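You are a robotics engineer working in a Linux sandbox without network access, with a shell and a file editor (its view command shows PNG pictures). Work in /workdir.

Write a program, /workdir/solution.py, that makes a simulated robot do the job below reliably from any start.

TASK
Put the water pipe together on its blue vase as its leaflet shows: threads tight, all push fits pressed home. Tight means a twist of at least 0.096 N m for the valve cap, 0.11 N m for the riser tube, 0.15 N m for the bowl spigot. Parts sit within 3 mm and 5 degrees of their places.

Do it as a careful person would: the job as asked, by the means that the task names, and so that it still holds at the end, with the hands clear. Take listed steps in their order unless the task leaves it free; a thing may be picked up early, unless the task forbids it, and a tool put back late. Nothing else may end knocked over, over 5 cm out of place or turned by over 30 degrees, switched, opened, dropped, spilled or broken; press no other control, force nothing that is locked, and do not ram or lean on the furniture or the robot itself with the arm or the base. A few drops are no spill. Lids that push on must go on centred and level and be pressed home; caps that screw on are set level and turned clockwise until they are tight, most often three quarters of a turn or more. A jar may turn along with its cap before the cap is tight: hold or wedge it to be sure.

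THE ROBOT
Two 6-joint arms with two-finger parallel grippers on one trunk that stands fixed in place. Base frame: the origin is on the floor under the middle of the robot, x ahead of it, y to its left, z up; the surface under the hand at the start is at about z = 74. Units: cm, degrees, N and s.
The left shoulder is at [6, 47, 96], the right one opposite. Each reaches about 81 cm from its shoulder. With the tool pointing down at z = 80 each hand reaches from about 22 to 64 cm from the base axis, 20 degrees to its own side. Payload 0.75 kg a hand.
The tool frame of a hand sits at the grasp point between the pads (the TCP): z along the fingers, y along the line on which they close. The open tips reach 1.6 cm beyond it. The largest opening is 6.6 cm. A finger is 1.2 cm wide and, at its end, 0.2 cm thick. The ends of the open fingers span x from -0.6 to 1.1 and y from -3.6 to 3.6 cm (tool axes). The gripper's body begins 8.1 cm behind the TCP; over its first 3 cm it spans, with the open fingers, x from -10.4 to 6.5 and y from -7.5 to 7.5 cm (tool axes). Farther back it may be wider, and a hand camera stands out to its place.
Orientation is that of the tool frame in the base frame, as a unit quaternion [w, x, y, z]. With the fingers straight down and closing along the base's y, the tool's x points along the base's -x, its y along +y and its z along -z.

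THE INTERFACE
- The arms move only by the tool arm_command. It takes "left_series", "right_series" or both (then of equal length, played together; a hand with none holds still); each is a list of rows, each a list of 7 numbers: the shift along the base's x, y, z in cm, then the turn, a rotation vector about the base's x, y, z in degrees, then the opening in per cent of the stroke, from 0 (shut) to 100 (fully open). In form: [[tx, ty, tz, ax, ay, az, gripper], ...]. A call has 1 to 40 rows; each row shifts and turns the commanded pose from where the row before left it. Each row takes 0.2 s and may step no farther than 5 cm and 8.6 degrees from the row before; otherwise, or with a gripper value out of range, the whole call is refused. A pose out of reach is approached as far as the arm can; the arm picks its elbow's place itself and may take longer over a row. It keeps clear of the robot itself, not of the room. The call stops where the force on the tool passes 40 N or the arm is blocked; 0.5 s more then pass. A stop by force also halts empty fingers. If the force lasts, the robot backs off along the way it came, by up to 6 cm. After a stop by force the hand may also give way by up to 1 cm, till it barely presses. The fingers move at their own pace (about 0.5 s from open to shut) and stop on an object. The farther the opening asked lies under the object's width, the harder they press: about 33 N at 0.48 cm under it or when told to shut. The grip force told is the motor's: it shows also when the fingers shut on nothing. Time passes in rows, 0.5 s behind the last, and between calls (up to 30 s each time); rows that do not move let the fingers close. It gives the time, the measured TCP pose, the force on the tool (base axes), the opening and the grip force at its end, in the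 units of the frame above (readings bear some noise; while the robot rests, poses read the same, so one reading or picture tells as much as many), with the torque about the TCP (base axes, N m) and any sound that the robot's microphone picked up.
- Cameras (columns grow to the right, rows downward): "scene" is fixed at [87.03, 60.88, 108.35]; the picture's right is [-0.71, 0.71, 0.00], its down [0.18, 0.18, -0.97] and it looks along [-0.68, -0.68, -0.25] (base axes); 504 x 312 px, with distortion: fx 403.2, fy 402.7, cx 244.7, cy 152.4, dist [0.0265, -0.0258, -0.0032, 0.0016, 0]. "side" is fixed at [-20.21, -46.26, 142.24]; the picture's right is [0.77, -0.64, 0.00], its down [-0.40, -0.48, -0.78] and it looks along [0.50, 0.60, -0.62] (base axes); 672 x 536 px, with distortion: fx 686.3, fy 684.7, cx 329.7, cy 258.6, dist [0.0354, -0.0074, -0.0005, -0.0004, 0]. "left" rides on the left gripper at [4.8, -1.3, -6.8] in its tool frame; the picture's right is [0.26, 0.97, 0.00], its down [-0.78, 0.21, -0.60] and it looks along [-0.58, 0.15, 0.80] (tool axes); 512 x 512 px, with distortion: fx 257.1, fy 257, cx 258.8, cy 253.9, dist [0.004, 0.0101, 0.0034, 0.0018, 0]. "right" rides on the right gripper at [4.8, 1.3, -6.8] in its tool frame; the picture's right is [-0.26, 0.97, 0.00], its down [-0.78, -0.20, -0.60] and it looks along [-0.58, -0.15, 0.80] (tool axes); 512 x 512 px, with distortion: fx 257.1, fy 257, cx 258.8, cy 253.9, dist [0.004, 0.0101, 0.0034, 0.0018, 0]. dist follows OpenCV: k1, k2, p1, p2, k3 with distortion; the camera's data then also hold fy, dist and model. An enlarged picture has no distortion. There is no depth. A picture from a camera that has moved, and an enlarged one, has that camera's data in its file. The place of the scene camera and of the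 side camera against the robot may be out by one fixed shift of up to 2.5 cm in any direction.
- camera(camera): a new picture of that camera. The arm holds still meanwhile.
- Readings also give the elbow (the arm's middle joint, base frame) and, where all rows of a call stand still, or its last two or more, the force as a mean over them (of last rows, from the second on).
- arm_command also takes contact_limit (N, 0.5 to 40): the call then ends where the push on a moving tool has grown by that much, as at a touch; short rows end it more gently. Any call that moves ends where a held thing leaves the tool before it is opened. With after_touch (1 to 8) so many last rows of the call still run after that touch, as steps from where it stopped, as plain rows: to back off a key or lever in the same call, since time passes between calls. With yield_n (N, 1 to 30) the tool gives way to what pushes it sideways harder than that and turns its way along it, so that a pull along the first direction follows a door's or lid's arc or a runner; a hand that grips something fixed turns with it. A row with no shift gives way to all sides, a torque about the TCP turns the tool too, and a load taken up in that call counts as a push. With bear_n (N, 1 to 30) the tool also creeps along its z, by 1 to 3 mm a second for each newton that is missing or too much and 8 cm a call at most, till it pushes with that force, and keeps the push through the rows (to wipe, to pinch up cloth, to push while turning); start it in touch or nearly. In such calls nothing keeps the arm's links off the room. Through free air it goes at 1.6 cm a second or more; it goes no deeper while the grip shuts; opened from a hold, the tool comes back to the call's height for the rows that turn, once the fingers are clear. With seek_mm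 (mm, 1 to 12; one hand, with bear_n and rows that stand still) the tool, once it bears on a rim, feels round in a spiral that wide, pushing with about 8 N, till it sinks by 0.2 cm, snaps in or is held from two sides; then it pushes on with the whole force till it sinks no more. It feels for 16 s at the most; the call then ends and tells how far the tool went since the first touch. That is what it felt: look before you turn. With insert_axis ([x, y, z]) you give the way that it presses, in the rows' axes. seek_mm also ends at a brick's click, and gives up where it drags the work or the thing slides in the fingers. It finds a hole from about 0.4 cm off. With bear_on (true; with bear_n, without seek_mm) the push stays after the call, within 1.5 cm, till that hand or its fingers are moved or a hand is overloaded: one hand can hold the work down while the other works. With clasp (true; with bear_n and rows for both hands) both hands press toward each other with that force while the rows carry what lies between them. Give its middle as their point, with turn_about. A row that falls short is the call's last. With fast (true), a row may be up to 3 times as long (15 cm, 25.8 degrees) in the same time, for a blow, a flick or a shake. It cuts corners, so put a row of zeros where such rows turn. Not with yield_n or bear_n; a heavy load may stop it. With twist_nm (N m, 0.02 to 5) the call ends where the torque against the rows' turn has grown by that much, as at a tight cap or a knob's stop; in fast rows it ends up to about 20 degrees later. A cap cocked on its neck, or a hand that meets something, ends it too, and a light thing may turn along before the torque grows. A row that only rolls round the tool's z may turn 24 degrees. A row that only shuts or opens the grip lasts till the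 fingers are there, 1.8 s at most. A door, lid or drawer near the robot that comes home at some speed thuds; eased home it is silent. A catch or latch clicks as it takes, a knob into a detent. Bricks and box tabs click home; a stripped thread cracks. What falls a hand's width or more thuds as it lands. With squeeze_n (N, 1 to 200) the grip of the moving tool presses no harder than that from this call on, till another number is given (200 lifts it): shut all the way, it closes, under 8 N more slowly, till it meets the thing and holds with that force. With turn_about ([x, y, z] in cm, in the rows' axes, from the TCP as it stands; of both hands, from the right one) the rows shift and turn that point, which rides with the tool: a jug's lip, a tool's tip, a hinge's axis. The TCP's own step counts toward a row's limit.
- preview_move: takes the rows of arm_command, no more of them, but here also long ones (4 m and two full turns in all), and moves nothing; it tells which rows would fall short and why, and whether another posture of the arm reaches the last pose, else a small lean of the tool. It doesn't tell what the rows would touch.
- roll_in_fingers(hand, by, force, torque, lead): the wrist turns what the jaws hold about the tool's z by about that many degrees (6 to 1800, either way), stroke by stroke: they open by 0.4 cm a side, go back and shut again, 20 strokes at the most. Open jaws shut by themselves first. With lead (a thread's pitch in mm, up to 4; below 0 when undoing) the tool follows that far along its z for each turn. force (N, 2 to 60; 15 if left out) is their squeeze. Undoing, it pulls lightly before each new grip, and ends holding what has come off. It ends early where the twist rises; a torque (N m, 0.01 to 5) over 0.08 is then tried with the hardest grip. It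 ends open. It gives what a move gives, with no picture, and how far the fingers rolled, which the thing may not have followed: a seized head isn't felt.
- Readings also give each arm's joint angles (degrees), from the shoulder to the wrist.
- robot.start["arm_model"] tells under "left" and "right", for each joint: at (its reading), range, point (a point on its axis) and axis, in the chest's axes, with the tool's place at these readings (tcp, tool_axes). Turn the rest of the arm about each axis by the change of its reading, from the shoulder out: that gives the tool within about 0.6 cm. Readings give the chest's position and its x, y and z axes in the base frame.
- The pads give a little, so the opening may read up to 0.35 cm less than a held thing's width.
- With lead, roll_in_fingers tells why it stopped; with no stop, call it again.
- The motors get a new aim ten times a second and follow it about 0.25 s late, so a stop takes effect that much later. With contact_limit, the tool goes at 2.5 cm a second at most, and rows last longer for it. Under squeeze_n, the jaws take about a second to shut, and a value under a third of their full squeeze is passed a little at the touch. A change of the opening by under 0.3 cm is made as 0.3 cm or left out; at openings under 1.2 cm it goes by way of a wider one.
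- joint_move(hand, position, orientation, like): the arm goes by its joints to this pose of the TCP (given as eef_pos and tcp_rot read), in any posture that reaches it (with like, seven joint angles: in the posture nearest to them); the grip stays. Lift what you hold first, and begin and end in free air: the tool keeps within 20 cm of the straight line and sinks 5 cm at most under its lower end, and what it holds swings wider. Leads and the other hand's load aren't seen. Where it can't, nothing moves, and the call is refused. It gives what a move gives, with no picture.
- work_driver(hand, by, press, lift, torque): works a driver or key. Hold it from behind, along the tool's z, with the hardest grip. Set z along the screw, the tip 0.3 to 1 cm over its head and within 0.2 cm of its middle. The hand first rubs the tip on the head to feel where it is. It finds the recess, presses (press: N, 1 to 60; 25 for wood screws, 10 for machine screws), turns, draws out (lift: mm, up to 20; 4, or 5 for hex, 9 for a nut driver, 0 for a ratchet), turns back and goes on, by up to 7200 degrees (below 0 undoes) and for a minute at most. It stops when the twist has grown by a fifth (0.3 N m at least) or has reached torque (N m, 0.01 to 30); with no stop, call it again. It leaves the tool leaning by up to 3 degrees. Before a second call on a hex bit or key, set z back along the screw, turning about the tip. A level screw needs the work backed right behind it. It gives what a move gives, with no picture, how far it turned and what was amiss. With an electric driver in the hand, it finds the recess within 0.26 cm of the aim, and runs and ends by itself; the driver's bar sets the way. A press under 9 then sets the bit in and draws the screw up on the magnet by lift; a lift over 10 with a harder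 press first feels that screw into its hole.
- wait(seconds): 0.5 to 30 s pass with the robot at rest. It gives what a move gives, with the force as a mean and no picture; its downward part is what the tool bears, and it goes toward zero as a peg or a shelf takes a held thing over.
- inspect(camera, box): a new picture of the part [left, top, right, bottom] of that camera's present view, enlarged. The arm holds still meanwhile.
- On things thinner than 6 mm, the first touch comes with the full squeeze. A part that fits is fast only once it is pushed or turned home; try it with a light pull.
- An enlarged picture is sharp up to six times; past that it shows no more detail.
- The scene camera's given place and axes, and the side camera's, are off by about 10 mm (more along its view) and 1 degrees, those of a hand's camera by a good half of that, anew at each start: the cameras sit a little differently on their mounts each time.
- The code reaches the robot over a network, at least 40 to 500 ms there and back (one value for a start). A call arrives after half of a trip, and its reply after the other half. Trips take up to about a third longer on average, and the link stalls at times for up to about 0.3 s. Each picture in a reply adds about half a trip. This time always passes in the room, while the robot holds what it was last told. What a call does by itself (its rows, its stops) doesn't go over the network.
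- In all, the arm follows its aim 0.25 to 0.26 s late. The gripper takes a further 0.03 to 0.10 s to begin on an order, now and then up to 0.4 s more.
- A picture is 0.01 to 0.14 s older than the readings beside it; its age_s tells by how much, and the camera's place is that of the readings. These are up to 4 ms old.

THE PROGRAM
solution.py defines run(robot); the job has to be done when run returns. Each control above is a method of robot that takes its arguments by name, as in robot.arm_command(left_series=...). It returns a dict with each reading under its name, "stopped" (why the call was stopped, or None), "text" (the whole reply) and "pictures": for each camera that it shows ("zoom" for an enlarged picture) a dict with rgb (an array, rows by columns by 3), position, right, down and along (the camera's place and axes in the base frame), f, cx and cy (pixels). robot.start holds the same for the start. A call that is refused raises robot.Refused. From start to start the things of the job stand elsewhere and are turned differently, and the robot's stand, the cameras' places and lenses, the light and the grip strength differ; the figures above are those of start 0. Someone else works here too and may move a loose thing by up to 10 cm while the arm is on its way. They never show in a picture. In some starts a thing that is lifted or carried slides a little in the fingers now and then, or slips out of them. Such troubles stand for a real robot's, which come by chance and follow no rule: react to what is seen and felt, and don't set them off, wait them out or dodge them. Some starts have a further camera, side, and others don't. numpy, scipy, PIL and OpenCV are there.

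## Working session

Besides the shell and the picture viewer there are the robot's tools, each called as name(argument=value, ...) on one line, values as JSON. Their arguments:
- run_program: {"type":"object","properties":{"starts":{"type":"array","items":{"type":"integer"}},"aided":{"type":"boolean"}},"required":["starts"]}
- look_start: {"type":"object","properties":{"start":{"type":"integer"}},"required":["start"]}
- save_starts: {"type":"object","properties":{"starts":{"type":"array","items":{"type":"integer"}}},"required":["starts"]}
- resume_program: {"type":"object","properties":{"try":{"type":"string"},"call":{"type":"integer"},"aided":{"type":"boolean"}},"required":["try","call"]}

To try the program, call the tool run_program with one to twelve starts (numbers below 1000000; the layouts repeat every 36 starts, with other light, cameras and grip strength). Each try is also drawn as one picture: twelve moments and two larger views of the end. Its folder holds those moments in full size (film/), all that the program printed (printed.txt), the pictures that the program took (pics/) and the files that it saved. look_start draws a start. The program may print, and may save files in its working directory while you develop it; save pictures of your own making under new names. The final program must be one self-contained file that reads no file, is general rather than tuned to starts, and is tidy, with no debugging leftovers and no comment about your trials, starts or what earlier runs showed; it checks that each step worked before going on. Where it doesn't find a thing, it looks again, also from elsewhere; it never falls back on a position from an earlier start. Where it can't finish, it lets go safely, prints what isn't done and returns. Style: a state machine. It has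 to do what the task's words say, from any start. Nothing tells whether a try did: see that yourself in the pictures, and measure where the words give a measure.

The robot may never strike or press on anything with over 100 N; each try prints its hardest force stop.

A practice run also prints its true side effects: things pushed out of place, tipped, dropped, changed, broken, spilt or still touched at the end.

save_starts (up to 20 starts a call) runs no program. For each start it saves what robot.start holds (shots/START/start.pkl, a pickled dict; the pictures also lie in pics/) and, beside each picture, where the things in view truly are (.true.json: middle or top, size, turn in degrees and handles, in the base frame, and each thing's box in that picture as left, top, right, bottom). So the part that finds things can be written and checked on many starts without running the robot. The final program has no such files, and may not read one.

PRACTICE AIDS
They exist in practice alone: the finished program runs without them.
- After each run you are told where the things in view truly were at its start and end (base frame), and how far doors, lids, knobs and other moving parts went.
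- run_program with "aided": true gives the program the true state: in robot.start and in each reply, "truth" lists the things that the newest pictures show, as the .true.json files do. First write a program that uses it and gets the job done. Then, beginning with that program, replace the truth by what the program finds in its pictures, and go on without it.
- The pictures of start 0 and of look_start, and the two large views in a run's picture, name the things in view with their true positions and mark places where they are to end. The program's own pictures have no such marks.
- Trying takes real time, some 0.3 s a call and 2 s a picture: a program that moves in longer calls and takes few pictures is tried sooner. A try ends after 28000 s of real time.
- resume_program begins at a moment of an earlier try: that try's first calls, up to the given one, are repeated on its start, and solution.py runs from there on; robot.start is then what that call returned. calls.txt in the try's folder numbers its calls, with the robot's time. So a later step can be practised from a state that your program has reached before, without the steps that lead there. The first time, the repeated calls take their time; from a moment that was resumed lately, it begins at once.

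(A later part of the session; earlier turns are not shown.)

```bash
cd /workdir; cat dev/d36; cat dev/mk.sh
```

```text
Run 036: processes peak at 1.1 GB -> sandbox memory limits parallel starts
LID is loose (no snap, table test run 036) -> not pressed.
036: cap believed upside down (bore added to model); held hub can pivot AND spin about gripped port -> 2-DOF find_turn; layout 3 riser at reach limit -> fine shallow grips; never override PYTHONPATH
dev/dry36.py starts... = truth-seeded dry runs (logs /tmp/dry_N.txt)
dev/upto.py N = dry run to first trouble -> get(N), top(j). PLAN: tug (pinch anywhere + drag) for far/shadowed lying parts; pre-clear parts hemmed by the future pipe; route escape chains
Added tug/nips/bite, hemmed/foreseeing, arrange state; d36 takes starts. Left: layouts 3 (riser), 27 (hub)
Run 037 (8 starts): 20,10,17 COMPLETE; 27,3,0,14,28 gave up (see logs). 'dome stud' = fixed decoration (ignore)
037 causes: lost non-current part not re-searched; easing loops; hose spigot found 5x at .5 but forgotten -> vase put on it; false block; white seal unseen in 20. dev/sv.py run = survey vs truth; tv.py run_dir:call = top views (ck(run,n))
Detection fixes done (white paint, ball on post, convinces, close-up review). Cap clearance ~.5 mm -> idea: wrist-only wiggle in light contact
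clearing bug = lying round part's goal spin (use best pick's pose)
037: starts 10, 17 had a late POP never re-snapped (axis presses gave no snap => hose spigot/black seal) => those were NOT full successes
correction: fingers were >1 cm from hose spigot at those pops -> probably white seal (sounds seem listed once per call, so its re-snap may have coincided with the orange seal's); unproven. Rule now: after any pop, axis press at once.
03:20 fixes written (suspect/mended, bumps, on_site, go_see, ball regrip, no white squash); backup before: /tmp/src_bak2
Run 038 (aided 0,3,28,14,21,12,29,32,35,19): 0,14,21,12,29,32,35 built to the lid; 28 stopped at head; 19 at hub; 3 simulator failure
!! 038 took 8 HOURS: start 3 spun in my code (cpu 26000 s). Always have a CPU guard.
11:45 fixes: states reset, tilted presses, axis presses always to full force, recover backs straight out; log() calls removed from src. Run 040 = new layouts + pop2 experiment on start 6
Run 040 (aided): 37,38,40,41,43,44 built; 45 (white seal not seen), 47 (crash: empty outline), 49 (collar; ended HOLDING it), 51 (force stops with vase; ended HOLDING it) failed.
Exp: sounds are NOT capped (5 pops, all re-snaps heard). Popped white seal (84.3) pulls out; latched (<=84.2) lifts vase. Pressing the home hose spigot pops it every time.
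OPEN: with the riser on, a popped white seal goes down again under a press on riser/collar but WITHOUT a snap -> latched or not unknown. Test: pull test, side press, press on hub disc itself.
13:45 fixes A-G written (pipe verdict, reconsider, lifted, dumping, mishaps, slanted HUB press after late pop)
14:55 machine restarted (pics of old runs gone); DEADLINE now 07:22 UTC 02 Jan
Run 041 (aided): 47,49,58,59,61 built + end pull test latched; 45 (pipe tipped), 51 (riser not gripped), 52 (collar pushed away), 54 (no room to steady) failed.
EXP result: press on riser does NOT relatch white seal; slanted press on HUB does (snap heard each time).
#!/bin/bash
# d36 [starts]: dry runs, two at a time
cd /workdir/dev; echo ${@:-$(seq 0 35)} | xargs -n 3 -P 2 python3 dry36.py > /tmp/a.txt 2>&1; sort -n /tmp/a.txt | cut -c1-230
#!/bin/bash
# mk.sh [exp]: build solution.py from src (+ tracing and an experiment)
cd /workdir/dev
if [ -z "$1" ]; then cat src/*.py > ../solution.py; else cat src/*.py exp/trace.py exp/$1.py > ../solution.py; fi
python3 -m py_compile ../solution.py && wc -l ../solution.py
```

```bash
cd /workdir/dev; ps aux | grep dry36 | head; sort -n /tmp/a.txt | cut -c1-230; ls /workdir/runs/037_start27/ | head -40
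```

```text
agent     3928  0.0  0.0   3528  2412 ?        S    16:20   0:00 xargs -n 3 -P 2 python3 dry36.py
agent     4045  0.0  0.0   4320  2680 ?        S    16:22   0:00 grep dry36
36 64s [ 39. -11.] down 2 tug 0 offer 1 ['collar 14', 'dish 19'] []
calls.txt
ck_0000_survey.pkl
ck_0182_arrange.pkl
ck_0182_choose.pkl
ck_0182_make_site.pkl
ck_0182_take.pkl
ck_0193_carry.pkl
ck_0193_set_down.pkl
ck_0201_choose.pkl
ck_0201_make_site.pkl
ck_0201_take.pkl
ck_0210_carry.pkl
ck_0210_set_down.pkl
ck_0217_choose.pkl
ck_0217_take.pkl
ck_0226_carry.pkl
ck_0226_fit.pkl
ck_0248_recover.pkl
ck_0249_carry.pkl
ck_0249_choose.pkl
ck_0249_fit.pkl
ck_0272_choose.pkl
ck_0272_fasten.pkl
ck_0272_press.pkl
ck_0286_confirm.pkl
ck_0291_choose.pkl
ck_0291_recover.pkl
ck_0354_choose.pkl
ck_0354_recover.pkl
ck_0410_choose.pkl
ck_0410_recover.pkl
ck_0469_choose.pkl
ck_0469_recover.pkl
ck_0525_finish.pkl
ck_0525_give_up.pkl
film.png
fit_0015_0001_found_rack.jpg
fit_0016_0002_found_block.jpg
fit_0017_0003_found_valve_cap.jpg
fit_0020_0004_found_bowl_spigot.jpg
```

```bash
cd /workdir/dev; cat src/j_errands.py
```

```text
# ---------------------------------------------------------------- choosing places and errands

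HOVER = 0.3


def footprint(thing):
    return norm((thing.pose @ thing.shape.corners - thing.middle)[:, :2], axis=1).max()


def lift(thing):
    """How far a part has to rise before it is free; a raised one may stand in or round something."""
    raised = thing.middle[2] > TABLE + 5 and thing.name != "vase"
    return max([4.5] + [step.mouth + 2 for step in STEPS if raised and step.name == thing.name])


def lifted(arm, thing):
    """The tool's pose once it has lifted a thing; the vase is too heavy to be lifted straight up at arm's length."""
    inward = (arm.model.shoulder - arm.tool.pose.p) * [1, 1, 0]
    nearer = max(norm(inward) - 64, 0) * (thing.name == "vase")
    return arm.tool.pose.shifted((lift(thing) + min(nearer, 1.5)) * EZ + nearer * unit(inward))


def put_downs(name, grip):
    """The poses in which a part can be put down with a grip, those that leave it upright and the hand above it first."""
    def slant(pose):
        return (pose @ grip.pose).axis[2] - 0.6 * pose.axis[2]

    return sorted((min((resting(name, rest @ Pose(rot(EZ * spin))) for spin in range(0, 360, 5)), key=slant)
                   for rest in rests(name)), key=slant)


class Planner(Crew):
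    """Chooses the pipe's site, places to put parts down, and the hands and grips that take them there."""

    def __init__(self, robot):
        super().__init__(robot)
        self.site, self.inside, self.bumps = None, None, []

    def loose(self):
        return [thing for thing in self.world.known() if not thing.parent and thing.name not in FIXTURES + ("vase",)]

    def distances(self, things):
        """For each square of the chart, the level distance to the nearest of these things."""
        points = np.vstack([cloud(thing.name, thing.pose) for thing in things] + [np.zeros((1, 3))])
        return cKDTree(np.unique(points[:, :2].round(1), axis=0)).query(self.chart.spots[..., :2])[0]

    def free_table(self):
        """For each square, how far the table round it is known to be free of all but the kit's own parts."""
        fixtures = self.distances([thing for thing in self.world.known() if thing.name in FIXTURES])
        bumps = [norm((self.chart.spots - bump)[..., :2], axis=-1) for bump in self.bumps]
        return np.min([fixtures, self.chart.away(self.chart.clutter()) + 1, self.inside + 3, *bumps], 0)

    def fence(self):
        """Notes the area within which the parts lay; things are only ever put down there."""
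        points = np.vstack([cloud(thing.name, thing.pose) for thing in self.loose() + [self.things["vase"]]])
        sides = ConvexHull(points[:, :2]).equations
        self.inside = -(self.chart.spots[..., :2] @ sides[:, :2].T + sides[:, 2]).max(-1)

    def spans(self, spots):
        """The level distances of spots from the nearer shoulder and from the farther one."""
        return np.sort([norm((spots - arm.model.shoulder)[..., :2], axis=-1) for arm in self.arms], 0)

    def awkwardness(self, spots):
        """How badly the pipe would stand at these spots for one arm to work from above while the other watches."""
        near, far = self.spans(spots)
        cramped = np.maximum(38 - near, 0) + 0.8 * np.maximum(35 - spots[..., 0], 0)
        return 3 * np.maximum(near - 49.5, 0) + 0.4 * np.maximum(far - 68, 0) + cramped

    def best_site(self):
        vase = self.things["vase"]
        cost = self.awkwardness(self.chart.spots) + 0.05 * norm(self.chart.spots - vase.pose.p, axis=-1)
        cost += 10 * np.maximum(7.5 - self.free_table(), 0)
        for name, room in (("rack", 9), ("leaflet", 10)):
            cost += np.maximum(room - self.distances([self.things[name]] * self.things[name].known), 0)
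        for thing in self.loose():
            distance = self.distances([thing])
            cost += (2.5 + 3 * (thing.name in ("hub", "dish"))) * (distance < 7.0) + 0.7 * (distance < 9)
        return self.chart.spots[np.unravel_index(cost.argmin(), cost.shape)]

    @contextlib.contextmanager
    def foreseeing(self, thing):
        """Has the room count as taken that the pipe will fill and overhang by the time that a part is due."""
        stages = [stage for stage, step in enumerate(STEPS) if step.name == thing.name]
        columns = [peg(6.0, (0, 11 + 1.4 * stage)) if stage > 1 else SHAPES["vase"] for stage in stages]
        self.reserved = [self.site + column.surface(0.7)[0] for column in columns]
        yield
        self.reserved = []

    def sited(self):
        vase = self.things["vase"].pose
        return norm(self.site - vase.p) < 2 and angle(vase.axis, EZ) < 3

    def bumped(self):
        """Whether a thing has met something unseen on being put down at the site."""
        return any(norm((bump - self.site)[:2]) < 2 for bump in self.bumps)

    def on_site(self, thing):
        return not self.sited() and self.chart.read(self.distances([thing]), self.site[None])[0] < 6.9

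    def hemmed(self, thing):
        """Whether a part will be hard to get at once the pipe stands on its site."""
        if norm(thing.middle - self.site) > 25 + thing.shape.radius or thing.name == "ball":
            return False
        now = min(map(price, self.picks(thing, *self.loose())), default=np.inf)
        with self.foreseeing(thing):
            return min(map(price, self.picks(thing, self.things["vase"], *self.loose())), default=np.inf) > now + 6

    def holder(self, thing):
        return next((arm for arm in self.arms if arm.held is thing), None)

    def picks(self, thing, *unless):
        """The ways to take a part from where it is, or else the way in which it is held."""
        arm = self.holder(thing)
        if arm:
            return [Way(0.0, arm, Grip(thing.local.inv, arm.width, 1.1), thing.pose)]
        spaces, found = [self.space(arm, thing, *unless) for arm in self.arms], []
        for play, every in ((AMPLE, 15), (SCANT, 4)):
            if sum(way.cost < 10 for way in found) < 3:
                found += [way for space in spaces for way in space.ways(
                    grips(thing.name, play), alike(thing.name, thing.pose, every), lift(thing), BALANCE.get(thing.name))]
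        return found

    def errand_to(self, thing, picks, goals, rise):
        """The best errand that brings a part to one of some poses, from which it can rise so far, or None."""
        spaces = {arm: self.space(arm, thing) for arm in self.arms}
        errands, place = [], (goals, rise, BALANCE.get(thing.name))
        for arm in self.arms:
            own = {pick.grip: pick for pick in picks if pick.arm is arm}
            errands += [Errand(thing, own[put.grip], put) for put in spaces[arm].ways(own, *place)]
        best = min(errands, key=price, default=None)
        if not picks or thing.name == "vase" or best and best.cost < min(map(price, picks)) + 9:
            return best
        puts = [put for arm in {pick.arm.other for pick in picks} for put in spaces[arm].ways(grips(thing.name, AMPLE), *place)]
        pairs = sorted(((pick.cost + put.cost, pick, put) for pick in picks for put in puts if pick.arm is not put.arm), key=first)
        relays = (meeting(thing, spaces, pick, put) for cost, pick, put in pairs[:400] if not best or cost + 5 < best.cost)
        return min([*errands, *itertools.islice(filter(None, relays), 3)], key=price, default=None)

    def fitting(self, step):
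        thing = self.things[step.name]
        with self.foreseeing(thing):
            picks = self.picks(thing)
        return self.errand_to(thing, picks or self.picks(thing), [self.seat(step) @ spin for spin in SPINS], step.mouth + 2)

    def free_places(self, thing, shunned):
        """Spots with room for a part, away from the site and from some other spots, the handiest first."""
        shunned += (self.site,) * (thing.name != "vase")
        others = self.distances([other for other in self.loose() + [self.things["vase"]] if other is not thing])
        room = np.min([others, self.free_table(), *(norm(self.chart.spots - spot, axis=-1) - 8.5 for spot in shunned)], 0)
        cost = 12 / np.clip(room - footprint(thing), 0.01, 4.0) + (np.maximum(self.spans(self.chart.spots)[0] - 50, 0) / 4) ** 2
        cost += norm(self.chart.spots - thing.middle, axis=-1) / 15
        while cost.min() < 40:
            spot = self.chart.spots[np.unravel_index(cost.argmin(), cost.shape)]
            cost[norm(self.chart.spots - spot, axis=-1) < 4] = np.inf
            yield spot

    def clearing(self, thing, *shunned):
        """The errand that takes a part to a free place, or None."""
        picks = self.picks(thing)
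        choice = put_downs(thing.name, min(picks, key=first).grip) if picks else []
        for rest in choice[:2 if thing.name in LONG or thing.parent else 1]:
            for spot in itertools.islice(self.free_places(thing, shunned), 8):
                moved = rest.shifted((spot - rest @ thing.pivot) * [1, 1, 0] + HOVER * EZ)
                with self.foreseeing(thing):
                    errand = self.errand_to(thing, picks, [moved.turned(spin.R, spot) for spin in SPINS], 4.0)
                if errand:
                    return errand
        return None

    def dumping(self, arm):
        """The last way to get rid of a held thing: to lower it onto a free place as it hangs; or None."""
        thing, pick = arm.held, self.picks(arm.held)[0]
        attitudes = [Pose(tool_axes(0, tilt)) @ thing.local for tilt in (0, -20, 20, -40, 40)]
        for rest in sorted(attitudes, key=lambda rest: angle(rest.axis, resting(thing.name, rest).axis)):
            for spot, gap in itertools.product(itertools.islice(self.free_places(thing, ()), 12), (HOVER, 1.0, 2.0)):
                moved = rest.shifted([*(spot - rest @ thing.pivot)[:2], TABLE + gap - cloud(thing.name, rest)[:, 2].min()])
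                for put in self.space(arm, thing).ways([pick.grip], [moved.turned(spin.R, spot) for spin in SPINS], 4.0):
                    return Errand(thing, pick, put)
        return None

    def easing(self, thing):
        """The errand that brings a part to a handier place, or else takes away a neighbour that hems it in."""
        errand, count = self.clearing(thing, thing.middle), len(self.picks(thing))
        near = sorted(self.loose(), key=lambda other: norm(other.middle - thing.middle) - other.shape.radius)
        for other in [other for other in near if other.name not in (thing.name, "ball")][:3]:
            if not errand and len(self.picks(thing, other)) > 2 * count:
                errand = self.clearing(other, thing.middle, other.middle)
        return errand

    def tugging(self, thing):
        """The errand that drags a part over the table, nearer to an arm and away from the rack, or None."""
        body, others = cloud(thing.name, thing.pose)[::3], self.space(self.arms[0], thing).tree
        shade = np.maximum(12 - self.distances([self.things["rack"], self.things["vase"]]), 0)
        shade += 2 * np.maximum(self.spans(self.chart.spots)[0] - 62, 0) + 3 * np.maximum(1 - self.free_table(), 0)
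        drags, errands = [], []
        for azimuth, length in itertools.product(range(0, 360, 15), (5, 9, 13)):
            shift = length * level(azimuth)
            gaps = np.array([others.query(body + share * shift)[0].min() for share in np.linspace(0, 1, length + 1)])
            if gaps[1:].min() > min(gaps[0] - 0.1, 0.5):
                drags.append((self.chart.read(shade, body + shift).mean() + 2 / (gaps[2:].min() + 0.3) + length / 5, shift))
        for arm in self.arms * bool(drags):
            space = self.space(arm, thing)
            for nip in sorted(self.space(arm).nips(thing), key=first)[:20]:
                tools = [(nip.pose @ nip.grip.pose).shifted(share * shift + HOVER * EZ) for _, shift in drags for share in (0.3, 0.6, 1)]
                costs = space.rate(tools, 2.0, 1.0).reshape(-1, 3).max(1) / 2 + list(map(first, drags))
                if nip.grip.closing:
                    costs[[abs(unit(shift) @ tools[0].R[:, 1]) < 0.9 for _, shift in drags]] = np.inf
                errands.append(Errand(thing, nip, Way(costs.min(), arm, nip.grip, nip.pose.shifted(drags[costs.argmin()][1]))))
        return min((errand for errand in errands if errand.cost < np.inf), key=price, default=None)

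    def over(self, step, z, opening, *unless, tilt=0):
        """For each arm, the tool's poses over a seat, in clockwise order, and what each of them costs."""
        ways = [spin @ on_tiptoe(tool_axes(0, tilt), z) for spin in SPINS]
        for arm in self.arms:
            tools = [self.seat(step) @ way for way in ways]
            rolls = [arm.model.side * arm.tool.solve(tool.R, tool.p)[0][5] for tool in tools]
            order = [i for i in np.argsort(rolls) if abs(rolls[i]) < 168]
            space = self.space(arm, self.things[step.name], *unless)
            yield arm, [ways[i] for i in order], space.rate([tools[i].shifted(0.3 * EZ) for i in order], opening, 0.5)

    def skew(self):
        """How far the pipe has to turn clockwise for the farther arm to hold it by its hose port, clear of the trunk."""
        hub = self.things["hub"]
        toward = max((arm.model.shoulder - hub.middle for arm in self.arms), key=norm) + 10 * EX
        return wrap(heading(hub.pose.R[:, 0]) - heading(toward))

    def turning(self, step):
        """The best way for one hand to turn a part while the other holds the hub, as (cost, arc, hold)."""
        hub, (z, width), found = self.things["hub"], step.pinch, [(np.inf, None, None)]
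        beside_ports = [grip for grip in grips("hub", AMPLE) + grips("hub", SCANT) if grip.width > 2.35 and grip.pose.axis[0] < -0.7]
        for arm, ways, costs in self.over(step, z, width + SCANT):
            sweep = [Grip(self.seat(step) @ way, width, SCANT) for way in ways]
            for hold in self.space(arm.other, hub).ways(beside_ports, [hub.pose], 0.0) if costs.min() < np.inf else ():
                free = [cost < costs.min() + 4 and hands_gap(hold.grip.at(hub.pose), grip) > 0.25 for cost, grip in zip(costs, sweep)]
                found += [(costs[run].mean() + hold.cost / 2 + 40 / (len(ways[run]) - 1), ways[run], hold)
                          for run, in ndimage.find_objects(ndimage.label(free)[0]) if len(ways[run]) > 2]
        return min(found, key=first)
```

```bash
cd /workdir/dev; sed -n 1,290p src/k_job.py
```

```text
# ---------------------------------------------------------------- the job, as a state machine

class Job(Planner):
    """Each state is a method that does one piece of work, checks it and returns the next state.

    survey -> arrange -> choose, which starts one of these chains; each of them leads back to choose:
        make_site -> take -> carry -> set_down       moves the vase, or a part that is in the way
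        tug, swivel                                  drag a part into reach, turn the pipe
        take -> carry -> (offer -> take -> carry) -> fit    sets a part on its seat, if need be from hand to hand
        fasten -> (press | steady -> screw) -> confirm      makes it fast and looks that it is home
    When all parts are on, choose leads to finish. Any trouble leads to recover, and too much of it to give_up.
    """

    TRIES, STATES = 9, 150

    def __init__(self, robot):
        super().__init__(robot)
        self.mishaps = (Trouble, robot.Refused, ArithmeticError, IndexError, ValueError)
        self.tries, self.carries, self.pressed, self.mended = 0, 0, [], 0
        self.errand, self.replan, self.arrive, self.checks = None, None, None, collections.Counter()
        self.worker, self.target, self.arc, self.ready, self.states = self.arms[0], None, None, False, 0

    def run(self):
        state = self.survey
        while state:
            state = self.attempt(state)

    def attempt(self, state):
        """Runs a state; each of the leaflet's steps may take only so many tries and so many states."""
        self.states += 1
        try:
            return self.give_up if self.states == self.STATES else state()
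        except self.mishaps as trouble:
            print(f"In '{state.__name__}': {trouble}.")
            self.tries += 1
            return self.recover if self.tries < self.TRIES else self.give_up

    # ------------------------------------------------------------ finding and planning

    def survey(self):
        for arm in self.arms:
            self.calibrate(arm)
        self.search(list(SHAPES), 16)
        self.face_leaflet()
        self.world.relax()
        for thing in sorted(self.world.known(), key=lambda thing: -thing.trust):
            self.world.settle(thing, 3.0)
        self.floor = TABLE
        self.fence()
        return self.arrange

    def arrange(self):
        """Settles where the pipe is to stand."""
        self.site, self.ready = self.things["vase"].pose.p, False
        if self.awkwardness(self.site) > 5 or self.bumped() or not self.sited():
            self.site = self.best_site()
        return self.choose

    def choose(self):
        if not self.todo:
            return self.finish
        step, vase = self.todo[0], self.things["vase"]
        thing = self.things[step.name]
        seen_once = [self.things[each.name] for each in self.todo if self.things[each.name].sightings]
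        for needed in (vase, *(arm.held for arm in self.arms if arm.held), *seen_once, thing):
            if needed.trust <= SURE:
                self.find_again(needed)
        if any(arm.held for arm in self.arms):
            return self.carry
        if self.hub_bare() and abs(self.skew()) > (60 if thing.parent else 18) and self.tries < 4:
            return self.swivel
        if self.entered(step):
            return self.fasten
        if not self.ready:
            return self.make_site
        if not self.sited() and step is STEPS[0]:
            return self.arrange
        self.site = vase.pose.p
        return self.begin(functools.partial(self.fitting, step), self.fit, thing)

    def make_site(self):
        """Clears the pipe's site and its surroundings, part by part, and then brings the vase there."""
        if self.bumped():
            return self.arrange
        for thing in self.loose():
            plan = functools.partial(self.clearing, thing)
            self.checks[thing.name] += 1
            if self.on_site(thing) or self.checks[thing.name] < 4 and self.hemmed(thing) and (plan() or not self.picks(thing)):
                return self.begin(plan, self.set_down, thing)
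            self.checks[thing.name] = 4
        if not self.sited():
            return self.begin(self.siting, self.set_down, self.things["vase"])
        self.ready, self.tries = True, self.tries // 2
        return self.choose

    def siting(self):
        vase = self.things["vase"]
        if self.bumped():
            return None
        return self.errand_to(vase, self.picks(vase), [Pose(p=self.site) @ spin for spin in SPINS], 7.0)

    def begin(self, plan, arrive, thing):
        """Starts the planned errand or, if there is none, one that eases the way for it."""
        self.errand, self.replan, self.arrive = plan(), plan, arrive
        if self.errand:
            return self.take
        self.tries += 1
        if self.tries < self.TRIES:
            self.errand = self.easing(thing)
            if self.errand:
                eased = self.errand.thing
                self.replan, self.arrive = functools.partial(self.clearing, eased, thing.middle, eased.middle), self.set_down
                return self.take
            self.errand = self.tugging(thing)
            if self.errand:
                return self.tug
        thing.trust = SURE
        raise Trouble(f"no way was found to bring the {thing.name} to its place")

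    # ------------------------------------------------------------ taking and carrying

    def grasp(self, arm, thing, grip, start):
        """Closes a hand on a thing, steering by its own camera; gives where the thing then lies in the fingers."""
        def tool():
            return (spun_like(thing.pose, start) if thing.shape.round else thing.pose) @ grip.pose

        arm.opening, planned = grip.opening, tool()
        self.approach(arm, backed(planned, 5), planned.shifted(3 * EZ), planned)
        for back in (2.2, 0.6):
            thing.base.loosen(variances([0.1, 0.1, 0.03], 1.0 if thing.base is thing else 0.3))
            self.make_sure(arm, thing, insist=back > 1)
            if norm(tool().p - planned.p) > 1.2 or norm(rotvec(tool().R @ planned.R.T)) > 30:
                raise Trouble(f"the {thing.name} is not where it was")
            arm.reach(backed(tool(), back), 0.2 + back / 10)
        arm.reach(tool(), 0.13)
        if grip.low:
            arm.glide(arm.tool.pose.shifted(-0.35 * EZ), 0.3, free=False)
        arm.set_fingers(grip.closing)
        for rise in (0.15, 0.25, 0.35):
            if thing.name == "ball" and arm.width > grip.width - 0.06:  # The fingers have met its post, which is wider.
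                arm.set_fingers(grip.opening)
                arm.reach(tool().shifted(rise * EZ), 0.05)
                arm.set_fingers(grip.closing)
        if not grip.holds(arm.width):
            thing.base.jostle()
            raise Trouble(f"the fingers closed to {arm.width} cm at the {thing.name}")
        return grip.pose.inv.shifted((arm.tool.pose.inv @ (tool() @ PINCH) - PINCH) * [1, 0, 1])

    def take(self):
        arm, thing = self.errand.arm, self.errand.thing
        lie = self.grasp(arm, thing, self.errand.grip, self.errand.start)
        thing.put(arm.tool.pose @ lie, variances(0.05, 1.0), arm.tool)
        thing.jostle()
        arm.held, self.carries = thing, 0
        if arm.other.held:
            self.let_go(arm.other)
        elif arm.glide(lifted(arm, thing), 1.5, free=False):
            thing.put(self.errand.start, variances(0.4, 4.0))
            thing.trust, arm.held = SURE, None
            raise Trouble(f"the {thing.name} did not come up")
        arm.claims = arm.other.claims = []
        self.make_sure(arm, thing)
        return self.carry

    def tug(self):
        """Drags a part that cannot be taken where it lies, and looks for it anew."""
        arm, thing = self.errand.arm, self.errand.thing
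        shift = self.errand.goal.p - self.errand.start.p
        self.grasp(arm, thing, self.errand.grip, self.errand.start)
        start, rise = arm.tool.pose, (0.5 if self.errand.grip.closing else 2) * HOVER * EZ
        thing.put(thing.pose.shifted(shift), variances(1.0, 10.0))
        thing.trust, arm.claims = SURE, []
        for pose in (start.shifted(rise), start.shifted(shift + rise), start.shifted(shift)):
            if arm.glide(pose, 0.6, free=False):
                break
        arm.resync()
        self.let_go(arm)
        arm.glide(arm.tool.pose.shifted(3 * EZ), 1.5)
        self.find_again(thing)
        return self.choose

    def carry(self):
        """Plans anew from the way in which the part truly lies in the fingers; one that keeps failing is put down."""
        thing, self.carries = self.errand.thing, self.carries + 1
        self.errand = self.replan() if self.carries < 5 else None
        if not self.errand:
            self.replan, self.arrive = functools.partial(self.clearing, thing), self.set_down
            self.errand, self.tries = self.replan() or self.dumping(self.holder(thing)), self.tries + 1
        if not self.errand:
            return self.give_up
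        return self.offer if self.errand.onward else self.arrive

    def offer(self):
        errand = self.errand
        self.tries += 0.5
        if self.tries >= self.TRIES:
            raise Trouble(f"the {errand.thing.name} went from hand to hand without a useful grip")
        self.approach(errand.arm, *[self.carrying(errand.goal)] * 2)
        errand.thing.jostle()
        self.make_sure(errand.arm, errand.thing, insist=False)
        self.errand = errand.onward
        return self.take

    def carrying(self, pose):
        """The tool's pose that gives the held thing this pose, turned about its axis as planned."""
        errand = self.errand
        return spun_like(pose, errand.goal @ errand.grip.pose @ errand.thing.local) @ errand.thing.local.inv

    def let_go(self, arm):
        arm.held, arm.steadies = None, False
        arm.set_fingers(arm.width + 1.1)
        arm.glide(backed(arm.tool.pose, 4.0), 1.5)
        arm.claims = []

    def set_down(self):
        arm, thing, goal = self.errand.arm, self.errand.thing, self.errand.goal
        self.approach(arm, self.carrying(goal.shifted(5 * EZ)), self.carrying(goal))
        for _ in range(3):
            thing.jostle()
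            self.make_sure(arm, thing, insist=False)
            if angle(thing.pose.axis, goal.axis) < 8:
                break
            arm.glide(self.carrying(goal.shifted(5 * EZ)))
        self.bumps.append(thing.middle)
        arm.reach(self.carrying(goal.shifted(HOVER * EZ)), 0.2, pace=1.5)
        arm.glide(self.carrying(goal.shifted(-1.5 * HOVER * EZ)), 0.3, free=False)
        thing.put(resting(thing.name, thing.pose), variances([0.3, 0.3, 0.1], 2.0))
        self.let_go(arm)
        self.make_sure(arm, thing)
        self.world.settle(thing)
        if thing.name != "vase" or angle(thing.pose.axis, EZ) < 3:
            self.bumps.pop()
        return self.choose

    # ------------------------------------------------------------ fitting and fastening

    def height(self, step):
        """How far a part is above its seat."""
        return (self.seat(step).inv @ self.things[step.name].middle)[2] - SHAPES[step.name].middle[2]

    def entered(self, step):
        """Whether a part is in or on the mouth of its seat."""
        local = self.seat(step).inv @ self.things[step.name].pose
        foot = local @ ((step.mouth - step.entry) * EZ)
        return norm(foot[:2]) < 0.55 and -0.6 < self.height(step) < step.entry - 0.05 and local.axis[2] > 0.9

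    def attach(self, step, height, shift, tilt):
        """Takes a part to sit this high over its seat, give or take a shift (cm) and a tilt (degrees)."""
        thing = self.things[step.name]
        pose = spun_like(self.seat(step) @ Pose(p=height * EZ), thing.pose)
        thing.put(pose, variances([shift, shift, 3 * shift], [tilt, tilt, 30]), self.things[step.onto])
        self.world.pin(thing, pose, 99, [99, 99, 1])

    def fit(self):
        step, arm, thing, vase = self.todo[0], self.errand.arm, self.errand.thing, self.things["vase"]

        def tool(height):
            return self.carrying(self.seat(step) @ Pose(p=height * EZ))

        def inspect(camera):
            low, high = self.seat(step) @ ((step.mouth - 2) * EZ), thing.pose @ (thing.shape.height * EZ)
            pipe, part = self.look_at_pipe(camera, (low + high) / 2, max(norm(high - low) / 2, min(thing.shape.radius, 4)) + 1.5)
            return self.expect_pipe(camera) if pipe is False else part

        def lower(depth):
            """Goes down into the seat's mouth; a part that rests on the rim is edged toward the middle."""
            aside = np.zeros(3)
            for _ in range(7):
                arm.glide(tool(step.entry - depth).shifted(aside), min(0.3 + depth / 4, 0.6), free=False)
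                thing.jostle(0.3)
                vase.jostle(0.1)
                inspect(arm.other)
                if step.name == "ball" or self.height(step) < step.entry - 0.12:
                    return
                aside = np.clip(aside + (self.seat(step) @ foot - thing.pose @ foot) * [1, 1, 0], -0.5, 0.5)
            raise Trouble(f"the {thing.name} did not go in")

        foot = (step.mouth - step.entry) * EZ
        self.approach(arm, tool(step.mouth + 2.5), tool(0))
        thing.jostle()
        vase.jostle(0.5)
        seen = [inspect(arm)]
        for height in (step.mouth + 1.0, step.entry + 0.5):
            self.watch(arm.other, thing, self.things[step.onto], self.seat(step) @ ((step.mouth + 1) * EZ))
            seen += [self.expect_pipe(arm.other), inspect(arm.other)]
            if verdict(seen) is False or len(seen) > 3 and not any(seen):
                thing.trust = SURE
                raise Trouble(f"the {thing.name} was not seen where it should be")
```

```bash
cd /workdir/dev; sed -n 291,545p src/k_job.py
```

```text
            arm.reach(tool(height), 0.15, thing.local @ foot)
        thing.jostle(0.15)
        inspect(arm)
        inspect(arm.other)
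        arm.reach(tool(step.entry + 0.3), 0.07, thing.local @ foot)
        for depth in (0.17,) if step.name == "ball" else (0.5, step.entry - 0.15):
            lower(depth)
        self.attach(step, self.height(step) if step.snaps or step.torque else 0, 0.06, 1.5)
        self.let_go(arm)
        vase.jostle(0.3)
        inspect(arm.other)
        self.worker = arm
        return self.choose

    def fasten(self):
        step = self.target = self.todo[0]
        return self.press if step.snaps else self.steady if step.torque else self.confirm

    def come_over(self, step, arm, ways, z):
        """Brings the open fingers over a seated part and looks at it; gives the height from which they can leave."""
        thing = self.things[step.name]
        clear = self.height(step) + thing.shape.height - z
        tools = [self.seat(step) @ way for way in ways[::-1]]
        self.approach(arm, backed(tools[-1].shifted(0.5 * EZ), clear + 2.0), *tools)
        thing.base.jostle(0.4)
        if not self.expect_pipe(arm) or thing is not self.newest:
            self.make_sure(arm, thing, insist=False)
        return clear

    def expect_pipe(self, arm):
        """Makes sure that the pipe has not plainly moved; tells whether the newest part was seen on it."""
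        pipe, part = self.look_at_pipe(arm)
        if pipe is False:
            self.things["vase"].trust = SURE
            raise Trouble("the pipe was not seen where it should be")
        return part

    def press(self):
        """Pushes a part home with the fingertips, harder and harder; beside the pipe's axis only until it snaps."""
        step = self.target
        top, opening = step.press
        self.pressed.append(step)
        most = 72 if step is HUB else 24
        cost, arm, way = min(((costs.min() + abs(tilt) / 4, arm, ways[costs.argmin()]) for tilt in range(-most, most + 1, 12)
                              for arm, ways, costs in self.over(step, top, opening, tilt=tilt)), key=first)
        if cost == np.inf and step not in self.todo:
            return self.confirm
        if cost == np.inf:
            raise Trouble(f"neither hand can get at the {step.name} from above")

        def tool(height):
            return self.seat(step) @ way.shifted(height * EZ)

        arm.opening = max(opening, 3.5)
        clear = self.come_over(step, arm, [way], top)
        arm.opening = opening
        for back in (clear - self.height(step), 0.0):
            arm.reach(backed(tool(self.height(step) + 0.5), back), 0.1 if back else 0.13)
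        arm.glide(tool(self.height(step)), 0.4, free=False)
        if step not in OFF_AXIS:
            self.mended = self.world.sounds["pop"]
        snaps = self.world.sounds["snap"]
        for force in (10, 18, 25, 31, 36, 41, 45):
            if arm.lean(tool(arm.tool.pose.p[2] - tool(0).p[2]), force) or arm.force[2] > 31:
                break
            if step in OFF_AXIS and self.world.sounds["snap"] > snaps and self.unsnapped() <= 0:
                break
        arm.lean(arm.tool.pose, 0)
        arm.glide(backed(tool(0.8), clear + 2.5))
        self.worker = arm
        return self.confirm

    def unsnapped(self):
        """How many of the push fits so far were not heard to snap home, or were heard to pop out again."""
        fits = sum(step.snaps for step in STEPS if step not in self.todo[1:])
        return fits - self.world.sounds["snap"] + self.world.sounds["pop"]

    def hub_bare(self):
        """Whether the hub is in and can be got at from above."""
        return HUB not in self.todo and not self.things["riser"].parent

    def swivel(self):
        """Turns the pipe by its hub until the hose port is handy to hold."""
        vase, z, count, arcs = self.things["vase"], 9.6, round(self.skew() / 15), []
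        for arm, ways, costs in self.over(HUB, z, Arm.STROKE, *self.pipe()):
            for i, j in itertools.product(range(len(ways)), repeat=2):
                if abs(ways[i].R[1, 1]) > 0.99 and i != j:
                    run = np.linspace(i, j, abs(j - i) + 1).round().astype(int)
                    arcs.append((costs[run].max() + 3 * abs(j - i - count), arm, [ways[k] for k in run]))
        cost, arm, arc = min(arcs, key=first)
        self.tries += 1
        if cost == np.inf:
            raise Trouble("neither hand has room to turn the pipe")
        arm.spread()
        clear = self.come_over(HUB, arm, arc, z)
        arm.reach(self.seat(HUB) @ arc[0], 0.15)
        arm.set_fingers(0)
        before = arm.tool.pose
        arm.move([arm.tool.solve(pose.R, pose.p, arm.tool.q)[0] for pose in (self.seat(HUB) @ way for way in arc)], 1.0, False)
        vase.local = vase.local.turned(rot(EZ * rotvec(arm.tool.pose.R @ before.R.T)), vase.local.p)
        vase.jostle()
        arm.resync()
        arm.set_fingers(Arm.STROKE)
        arm.glide(arm.tool.pose.shifted((clear + 2.5) * EZ))
        self.expect_pipe(arm)
        return self.choose

    def steady(self):
        """Has one hand hold the hub, which would else turn along with a thread."""
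        step, hub = self.todo[0], self.things["hub"]
        cost, self.arc, hold = self.turning(step)
        if cost == np.inf:
            raise Trouble(f"the hands have no room to turn the {step.name} and to hold the hub")
        self.grasp(hold.arm, hub, hold.grip, hub.pose)
        hold.arm.steadies, self.worker = True, hold.arm.other
        return self.screw

    def screw(self):
        """Turns a part stroke by stroke, until two strokes in a row have ended at more than its torque."""
        step, arm, arc = self.todo[0], self.worker, self.arc
        thing, vase, (z, width), start = self.things[step.name], self.things["vase"], step.pinch, self.seat(step)

        def tool(turn, height):
            return spun_like(self.seat(step), start) @ Pose(rot(-EZ * turn)) @ arc[0].shifted(height * EZ)

        def twist(turn, height, push=0.0):
            pose = tool(turn, height)
            arm.move([arm.tool.solve(pose.R, pose.p, arm.tool.q)[0]], 1.0, False, push)
            return arm.torque[2]

        def stroke(height, stiff):
            turn, twists = 0, [0.0]
            while turn < 15 * len(arc) - 15 and stiff < 9:
                turn += 5 if stiff else 15 - turn % 15
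                twists.append(twist(turn, height, 4.0) - idle)
                stiff = stiff + 1 if twists[-1] > 0.07 else 0
                if min(twists[-2:]) > step.torque + 0.05:
                    return min(twists[-2:])
            return 0.0

        arm.opening, ends = width + AMPLE, [0.0]
        clear = self.come_over(step, arm, arc, z)
        idle = np.mean([twist(turn, clear + 2.5) for turn in range(8, 40, 7)])
        for _ in range(100 // (len(arc) - 1) + 4):
            arm.opening = width + SCANT
            arm.reach(tool(0, self.height(step)), 0.12)
            arm.set_fingers(0)
            if abs(arm.width - width + 0.15) > 0.4:
                raise Trouble(f"the fingers closed to {arm.width} cm at the {step.name}")
            ends.append(stroke(self.height(step), int(ends[-1] > 0)))
            arm.resync()
            arm.set_fingers(width + SCANT)
            thing.loosen(variances([0.03, 0.03, 0.1], 1.0 + angle(thing.local.axis, EZ)))
            vase.loosen_about(thing.middle, variances([0.2, 0.2, 0.01], [0.05, 0.05, 4.0]))
            self.expect_pipe(arm)
            if min(ends[-2:]) > 0:
                print(f"The {step.name} took a twist of {max(ends[-2:]):.2f} N m.")
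                arm.glide(arm.tool.pose.shifted((clear + 2) * EZ))
                self.let_go(arm.other)
                return self.confirm
            if norm(rotvec(self.seat(step).R @ start.R.T)) > 8 + len(arc):
                raise Trouble(f"the pipe turned along with the {step.name}")
            twist(0, self.height(step) + 0.15)
        raise Trouble(f"the {step.name} did not come tight")

    def in_place(self, step, arm):
        """Whether a camera shows a part sitting on its seat; of the ball only the colour can be seen."""
        thing = self.things[step.name]
        if step.name == "ball":
            shot = Shot(self.world, arm, arm.box_round(thing.middle, 2.0))
            return shot.tint(shot.match(thing, thing.shape), thing.name) > 0.3
        thing.loosen(variances([0.05, 0.05, 0.3], 2.0))
        seen = all(map(any, zip(self.look_at_pipe(arm), self.look_at_pipe(arm, thing.middle - EZ, thing.shape.radius + 3))))
        return seen and self.entered(step) and self.height(step) < 0.22 and angle(thing.local.axis, EZ) < 4.5

    def witnesses(self, step):
        """The arms whose cameras may show a part, first as they stand and then from other sides."""
        arm, sights = self.worker.other, []
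        yield self.worker if step.name == "ball" else arm
        self.worker.claims = []
        for camera in (arm, arm, self.worker):
            sights.append(self.watch(camera, self.newest, self.things[step.onto], shunned=sights))
            yield camera

    def suspect(self, step):
        """The part to press next, if any. A push beside the pipe's axis can lever the white seal out, with a pop."""
        levered = self.world.sounds["pop"] > self.mended or any(each in OFF_AXIS for each in self.pressed[-1:])
        stack = [each for each in STEPS[:STEPS.index(step) + 1] if each not in OFF_AXIS]
        if levered and len(self.pressed) < 12:
            return HUB if HUB in stack and self.pressed[-1:] != [HUB] else stack[-1]
        return step if step.press and self.unsnapped() > 0 and self.pressed.count(step) < 1 + step.snaps else None

    def confirm(self):
        step = self.todo[0]
        self.target = self.suspect(step)
        if self.target:
            return self.press
        self.things["vase"].jostle(0.4)
        self.world.settle(self.things["vase"])
        if not any(self.in_place(step, arm) for arm in self.witnesses(step)):
            self.newest.trust = SURE
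            raise Trouble(f"the {step.name} was not seen to sit in its place")
        if self.unsnapped() > 0:
            print(f"The {step.name} sits in its place, but one of the push fits was not heard to snap home.")
        self.world.sounds["snap"] += self.unsnapped()
        self.attach(step, 0.0, 0.015, 0.25)
        self.todo.pop(0)
        self.tries, self.states, self.pressed, self.worker.failures, self.worker.other.failures = 0, 0, [], [], []
        return self.choose

    # ------------------------------------------------------------ getting out of trouble, and ending

    def recover(self):
        """Frees empty fingers and backs each hand out to where it began its close work."""
        if self.floor > TABLE:
            return self.survey
        for arm in sorted(self.arms, key=lambda arm: arm.steadies):
            arm.resync()
            claims, arm.claims = arm.claims, []
            if arm.steadies:
                self.let_go(arm)
            elif claims:
                arm.failures.append(arm.tool.at(claims[-1]))
                if not arm.held:
                    arm.set_fingers(arm.width + 0.8)
                here, outside = arm.tool.pose, arm.tool.at(claims[0]).p
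                out = unit(outside - arm.failures[-1].p)
                arm.glide(here.shifted(out * (out @ (outside - here.p))), free=False)
        if self.newest.base.name == "vase":
            self.things["vase"].trust = SURE
        return self.choose

    def give_up(self):
        """Backs the hands out and puts down what they hold."""
        with contextlib.suppress(*self.mishaps):
            self.recover()
        for arm in self.arms * 3:
            with contextlib.suppress(*self.mishaps):
                self.errand = arm.held and self.dumping(arm)
                if self.errand:
                    low = self.carrying(self.errand.goal)
                    self.approach(arm, low.shifted(5 * EZ), low)
                    arm.glide(low, 0.5, free=False)
                    self.let_go(arm)
        return self.finish

    def finish(self):
        for arm in self.arms:
            with contextlib.suppress(*self.mishaps):
                self.park(arm)
        print("Not done: " + ", ".join(step.name for step in self.todo) if self.todo else "The water pipe is put together.")


def run(robot):
    Job(robot).run()
```

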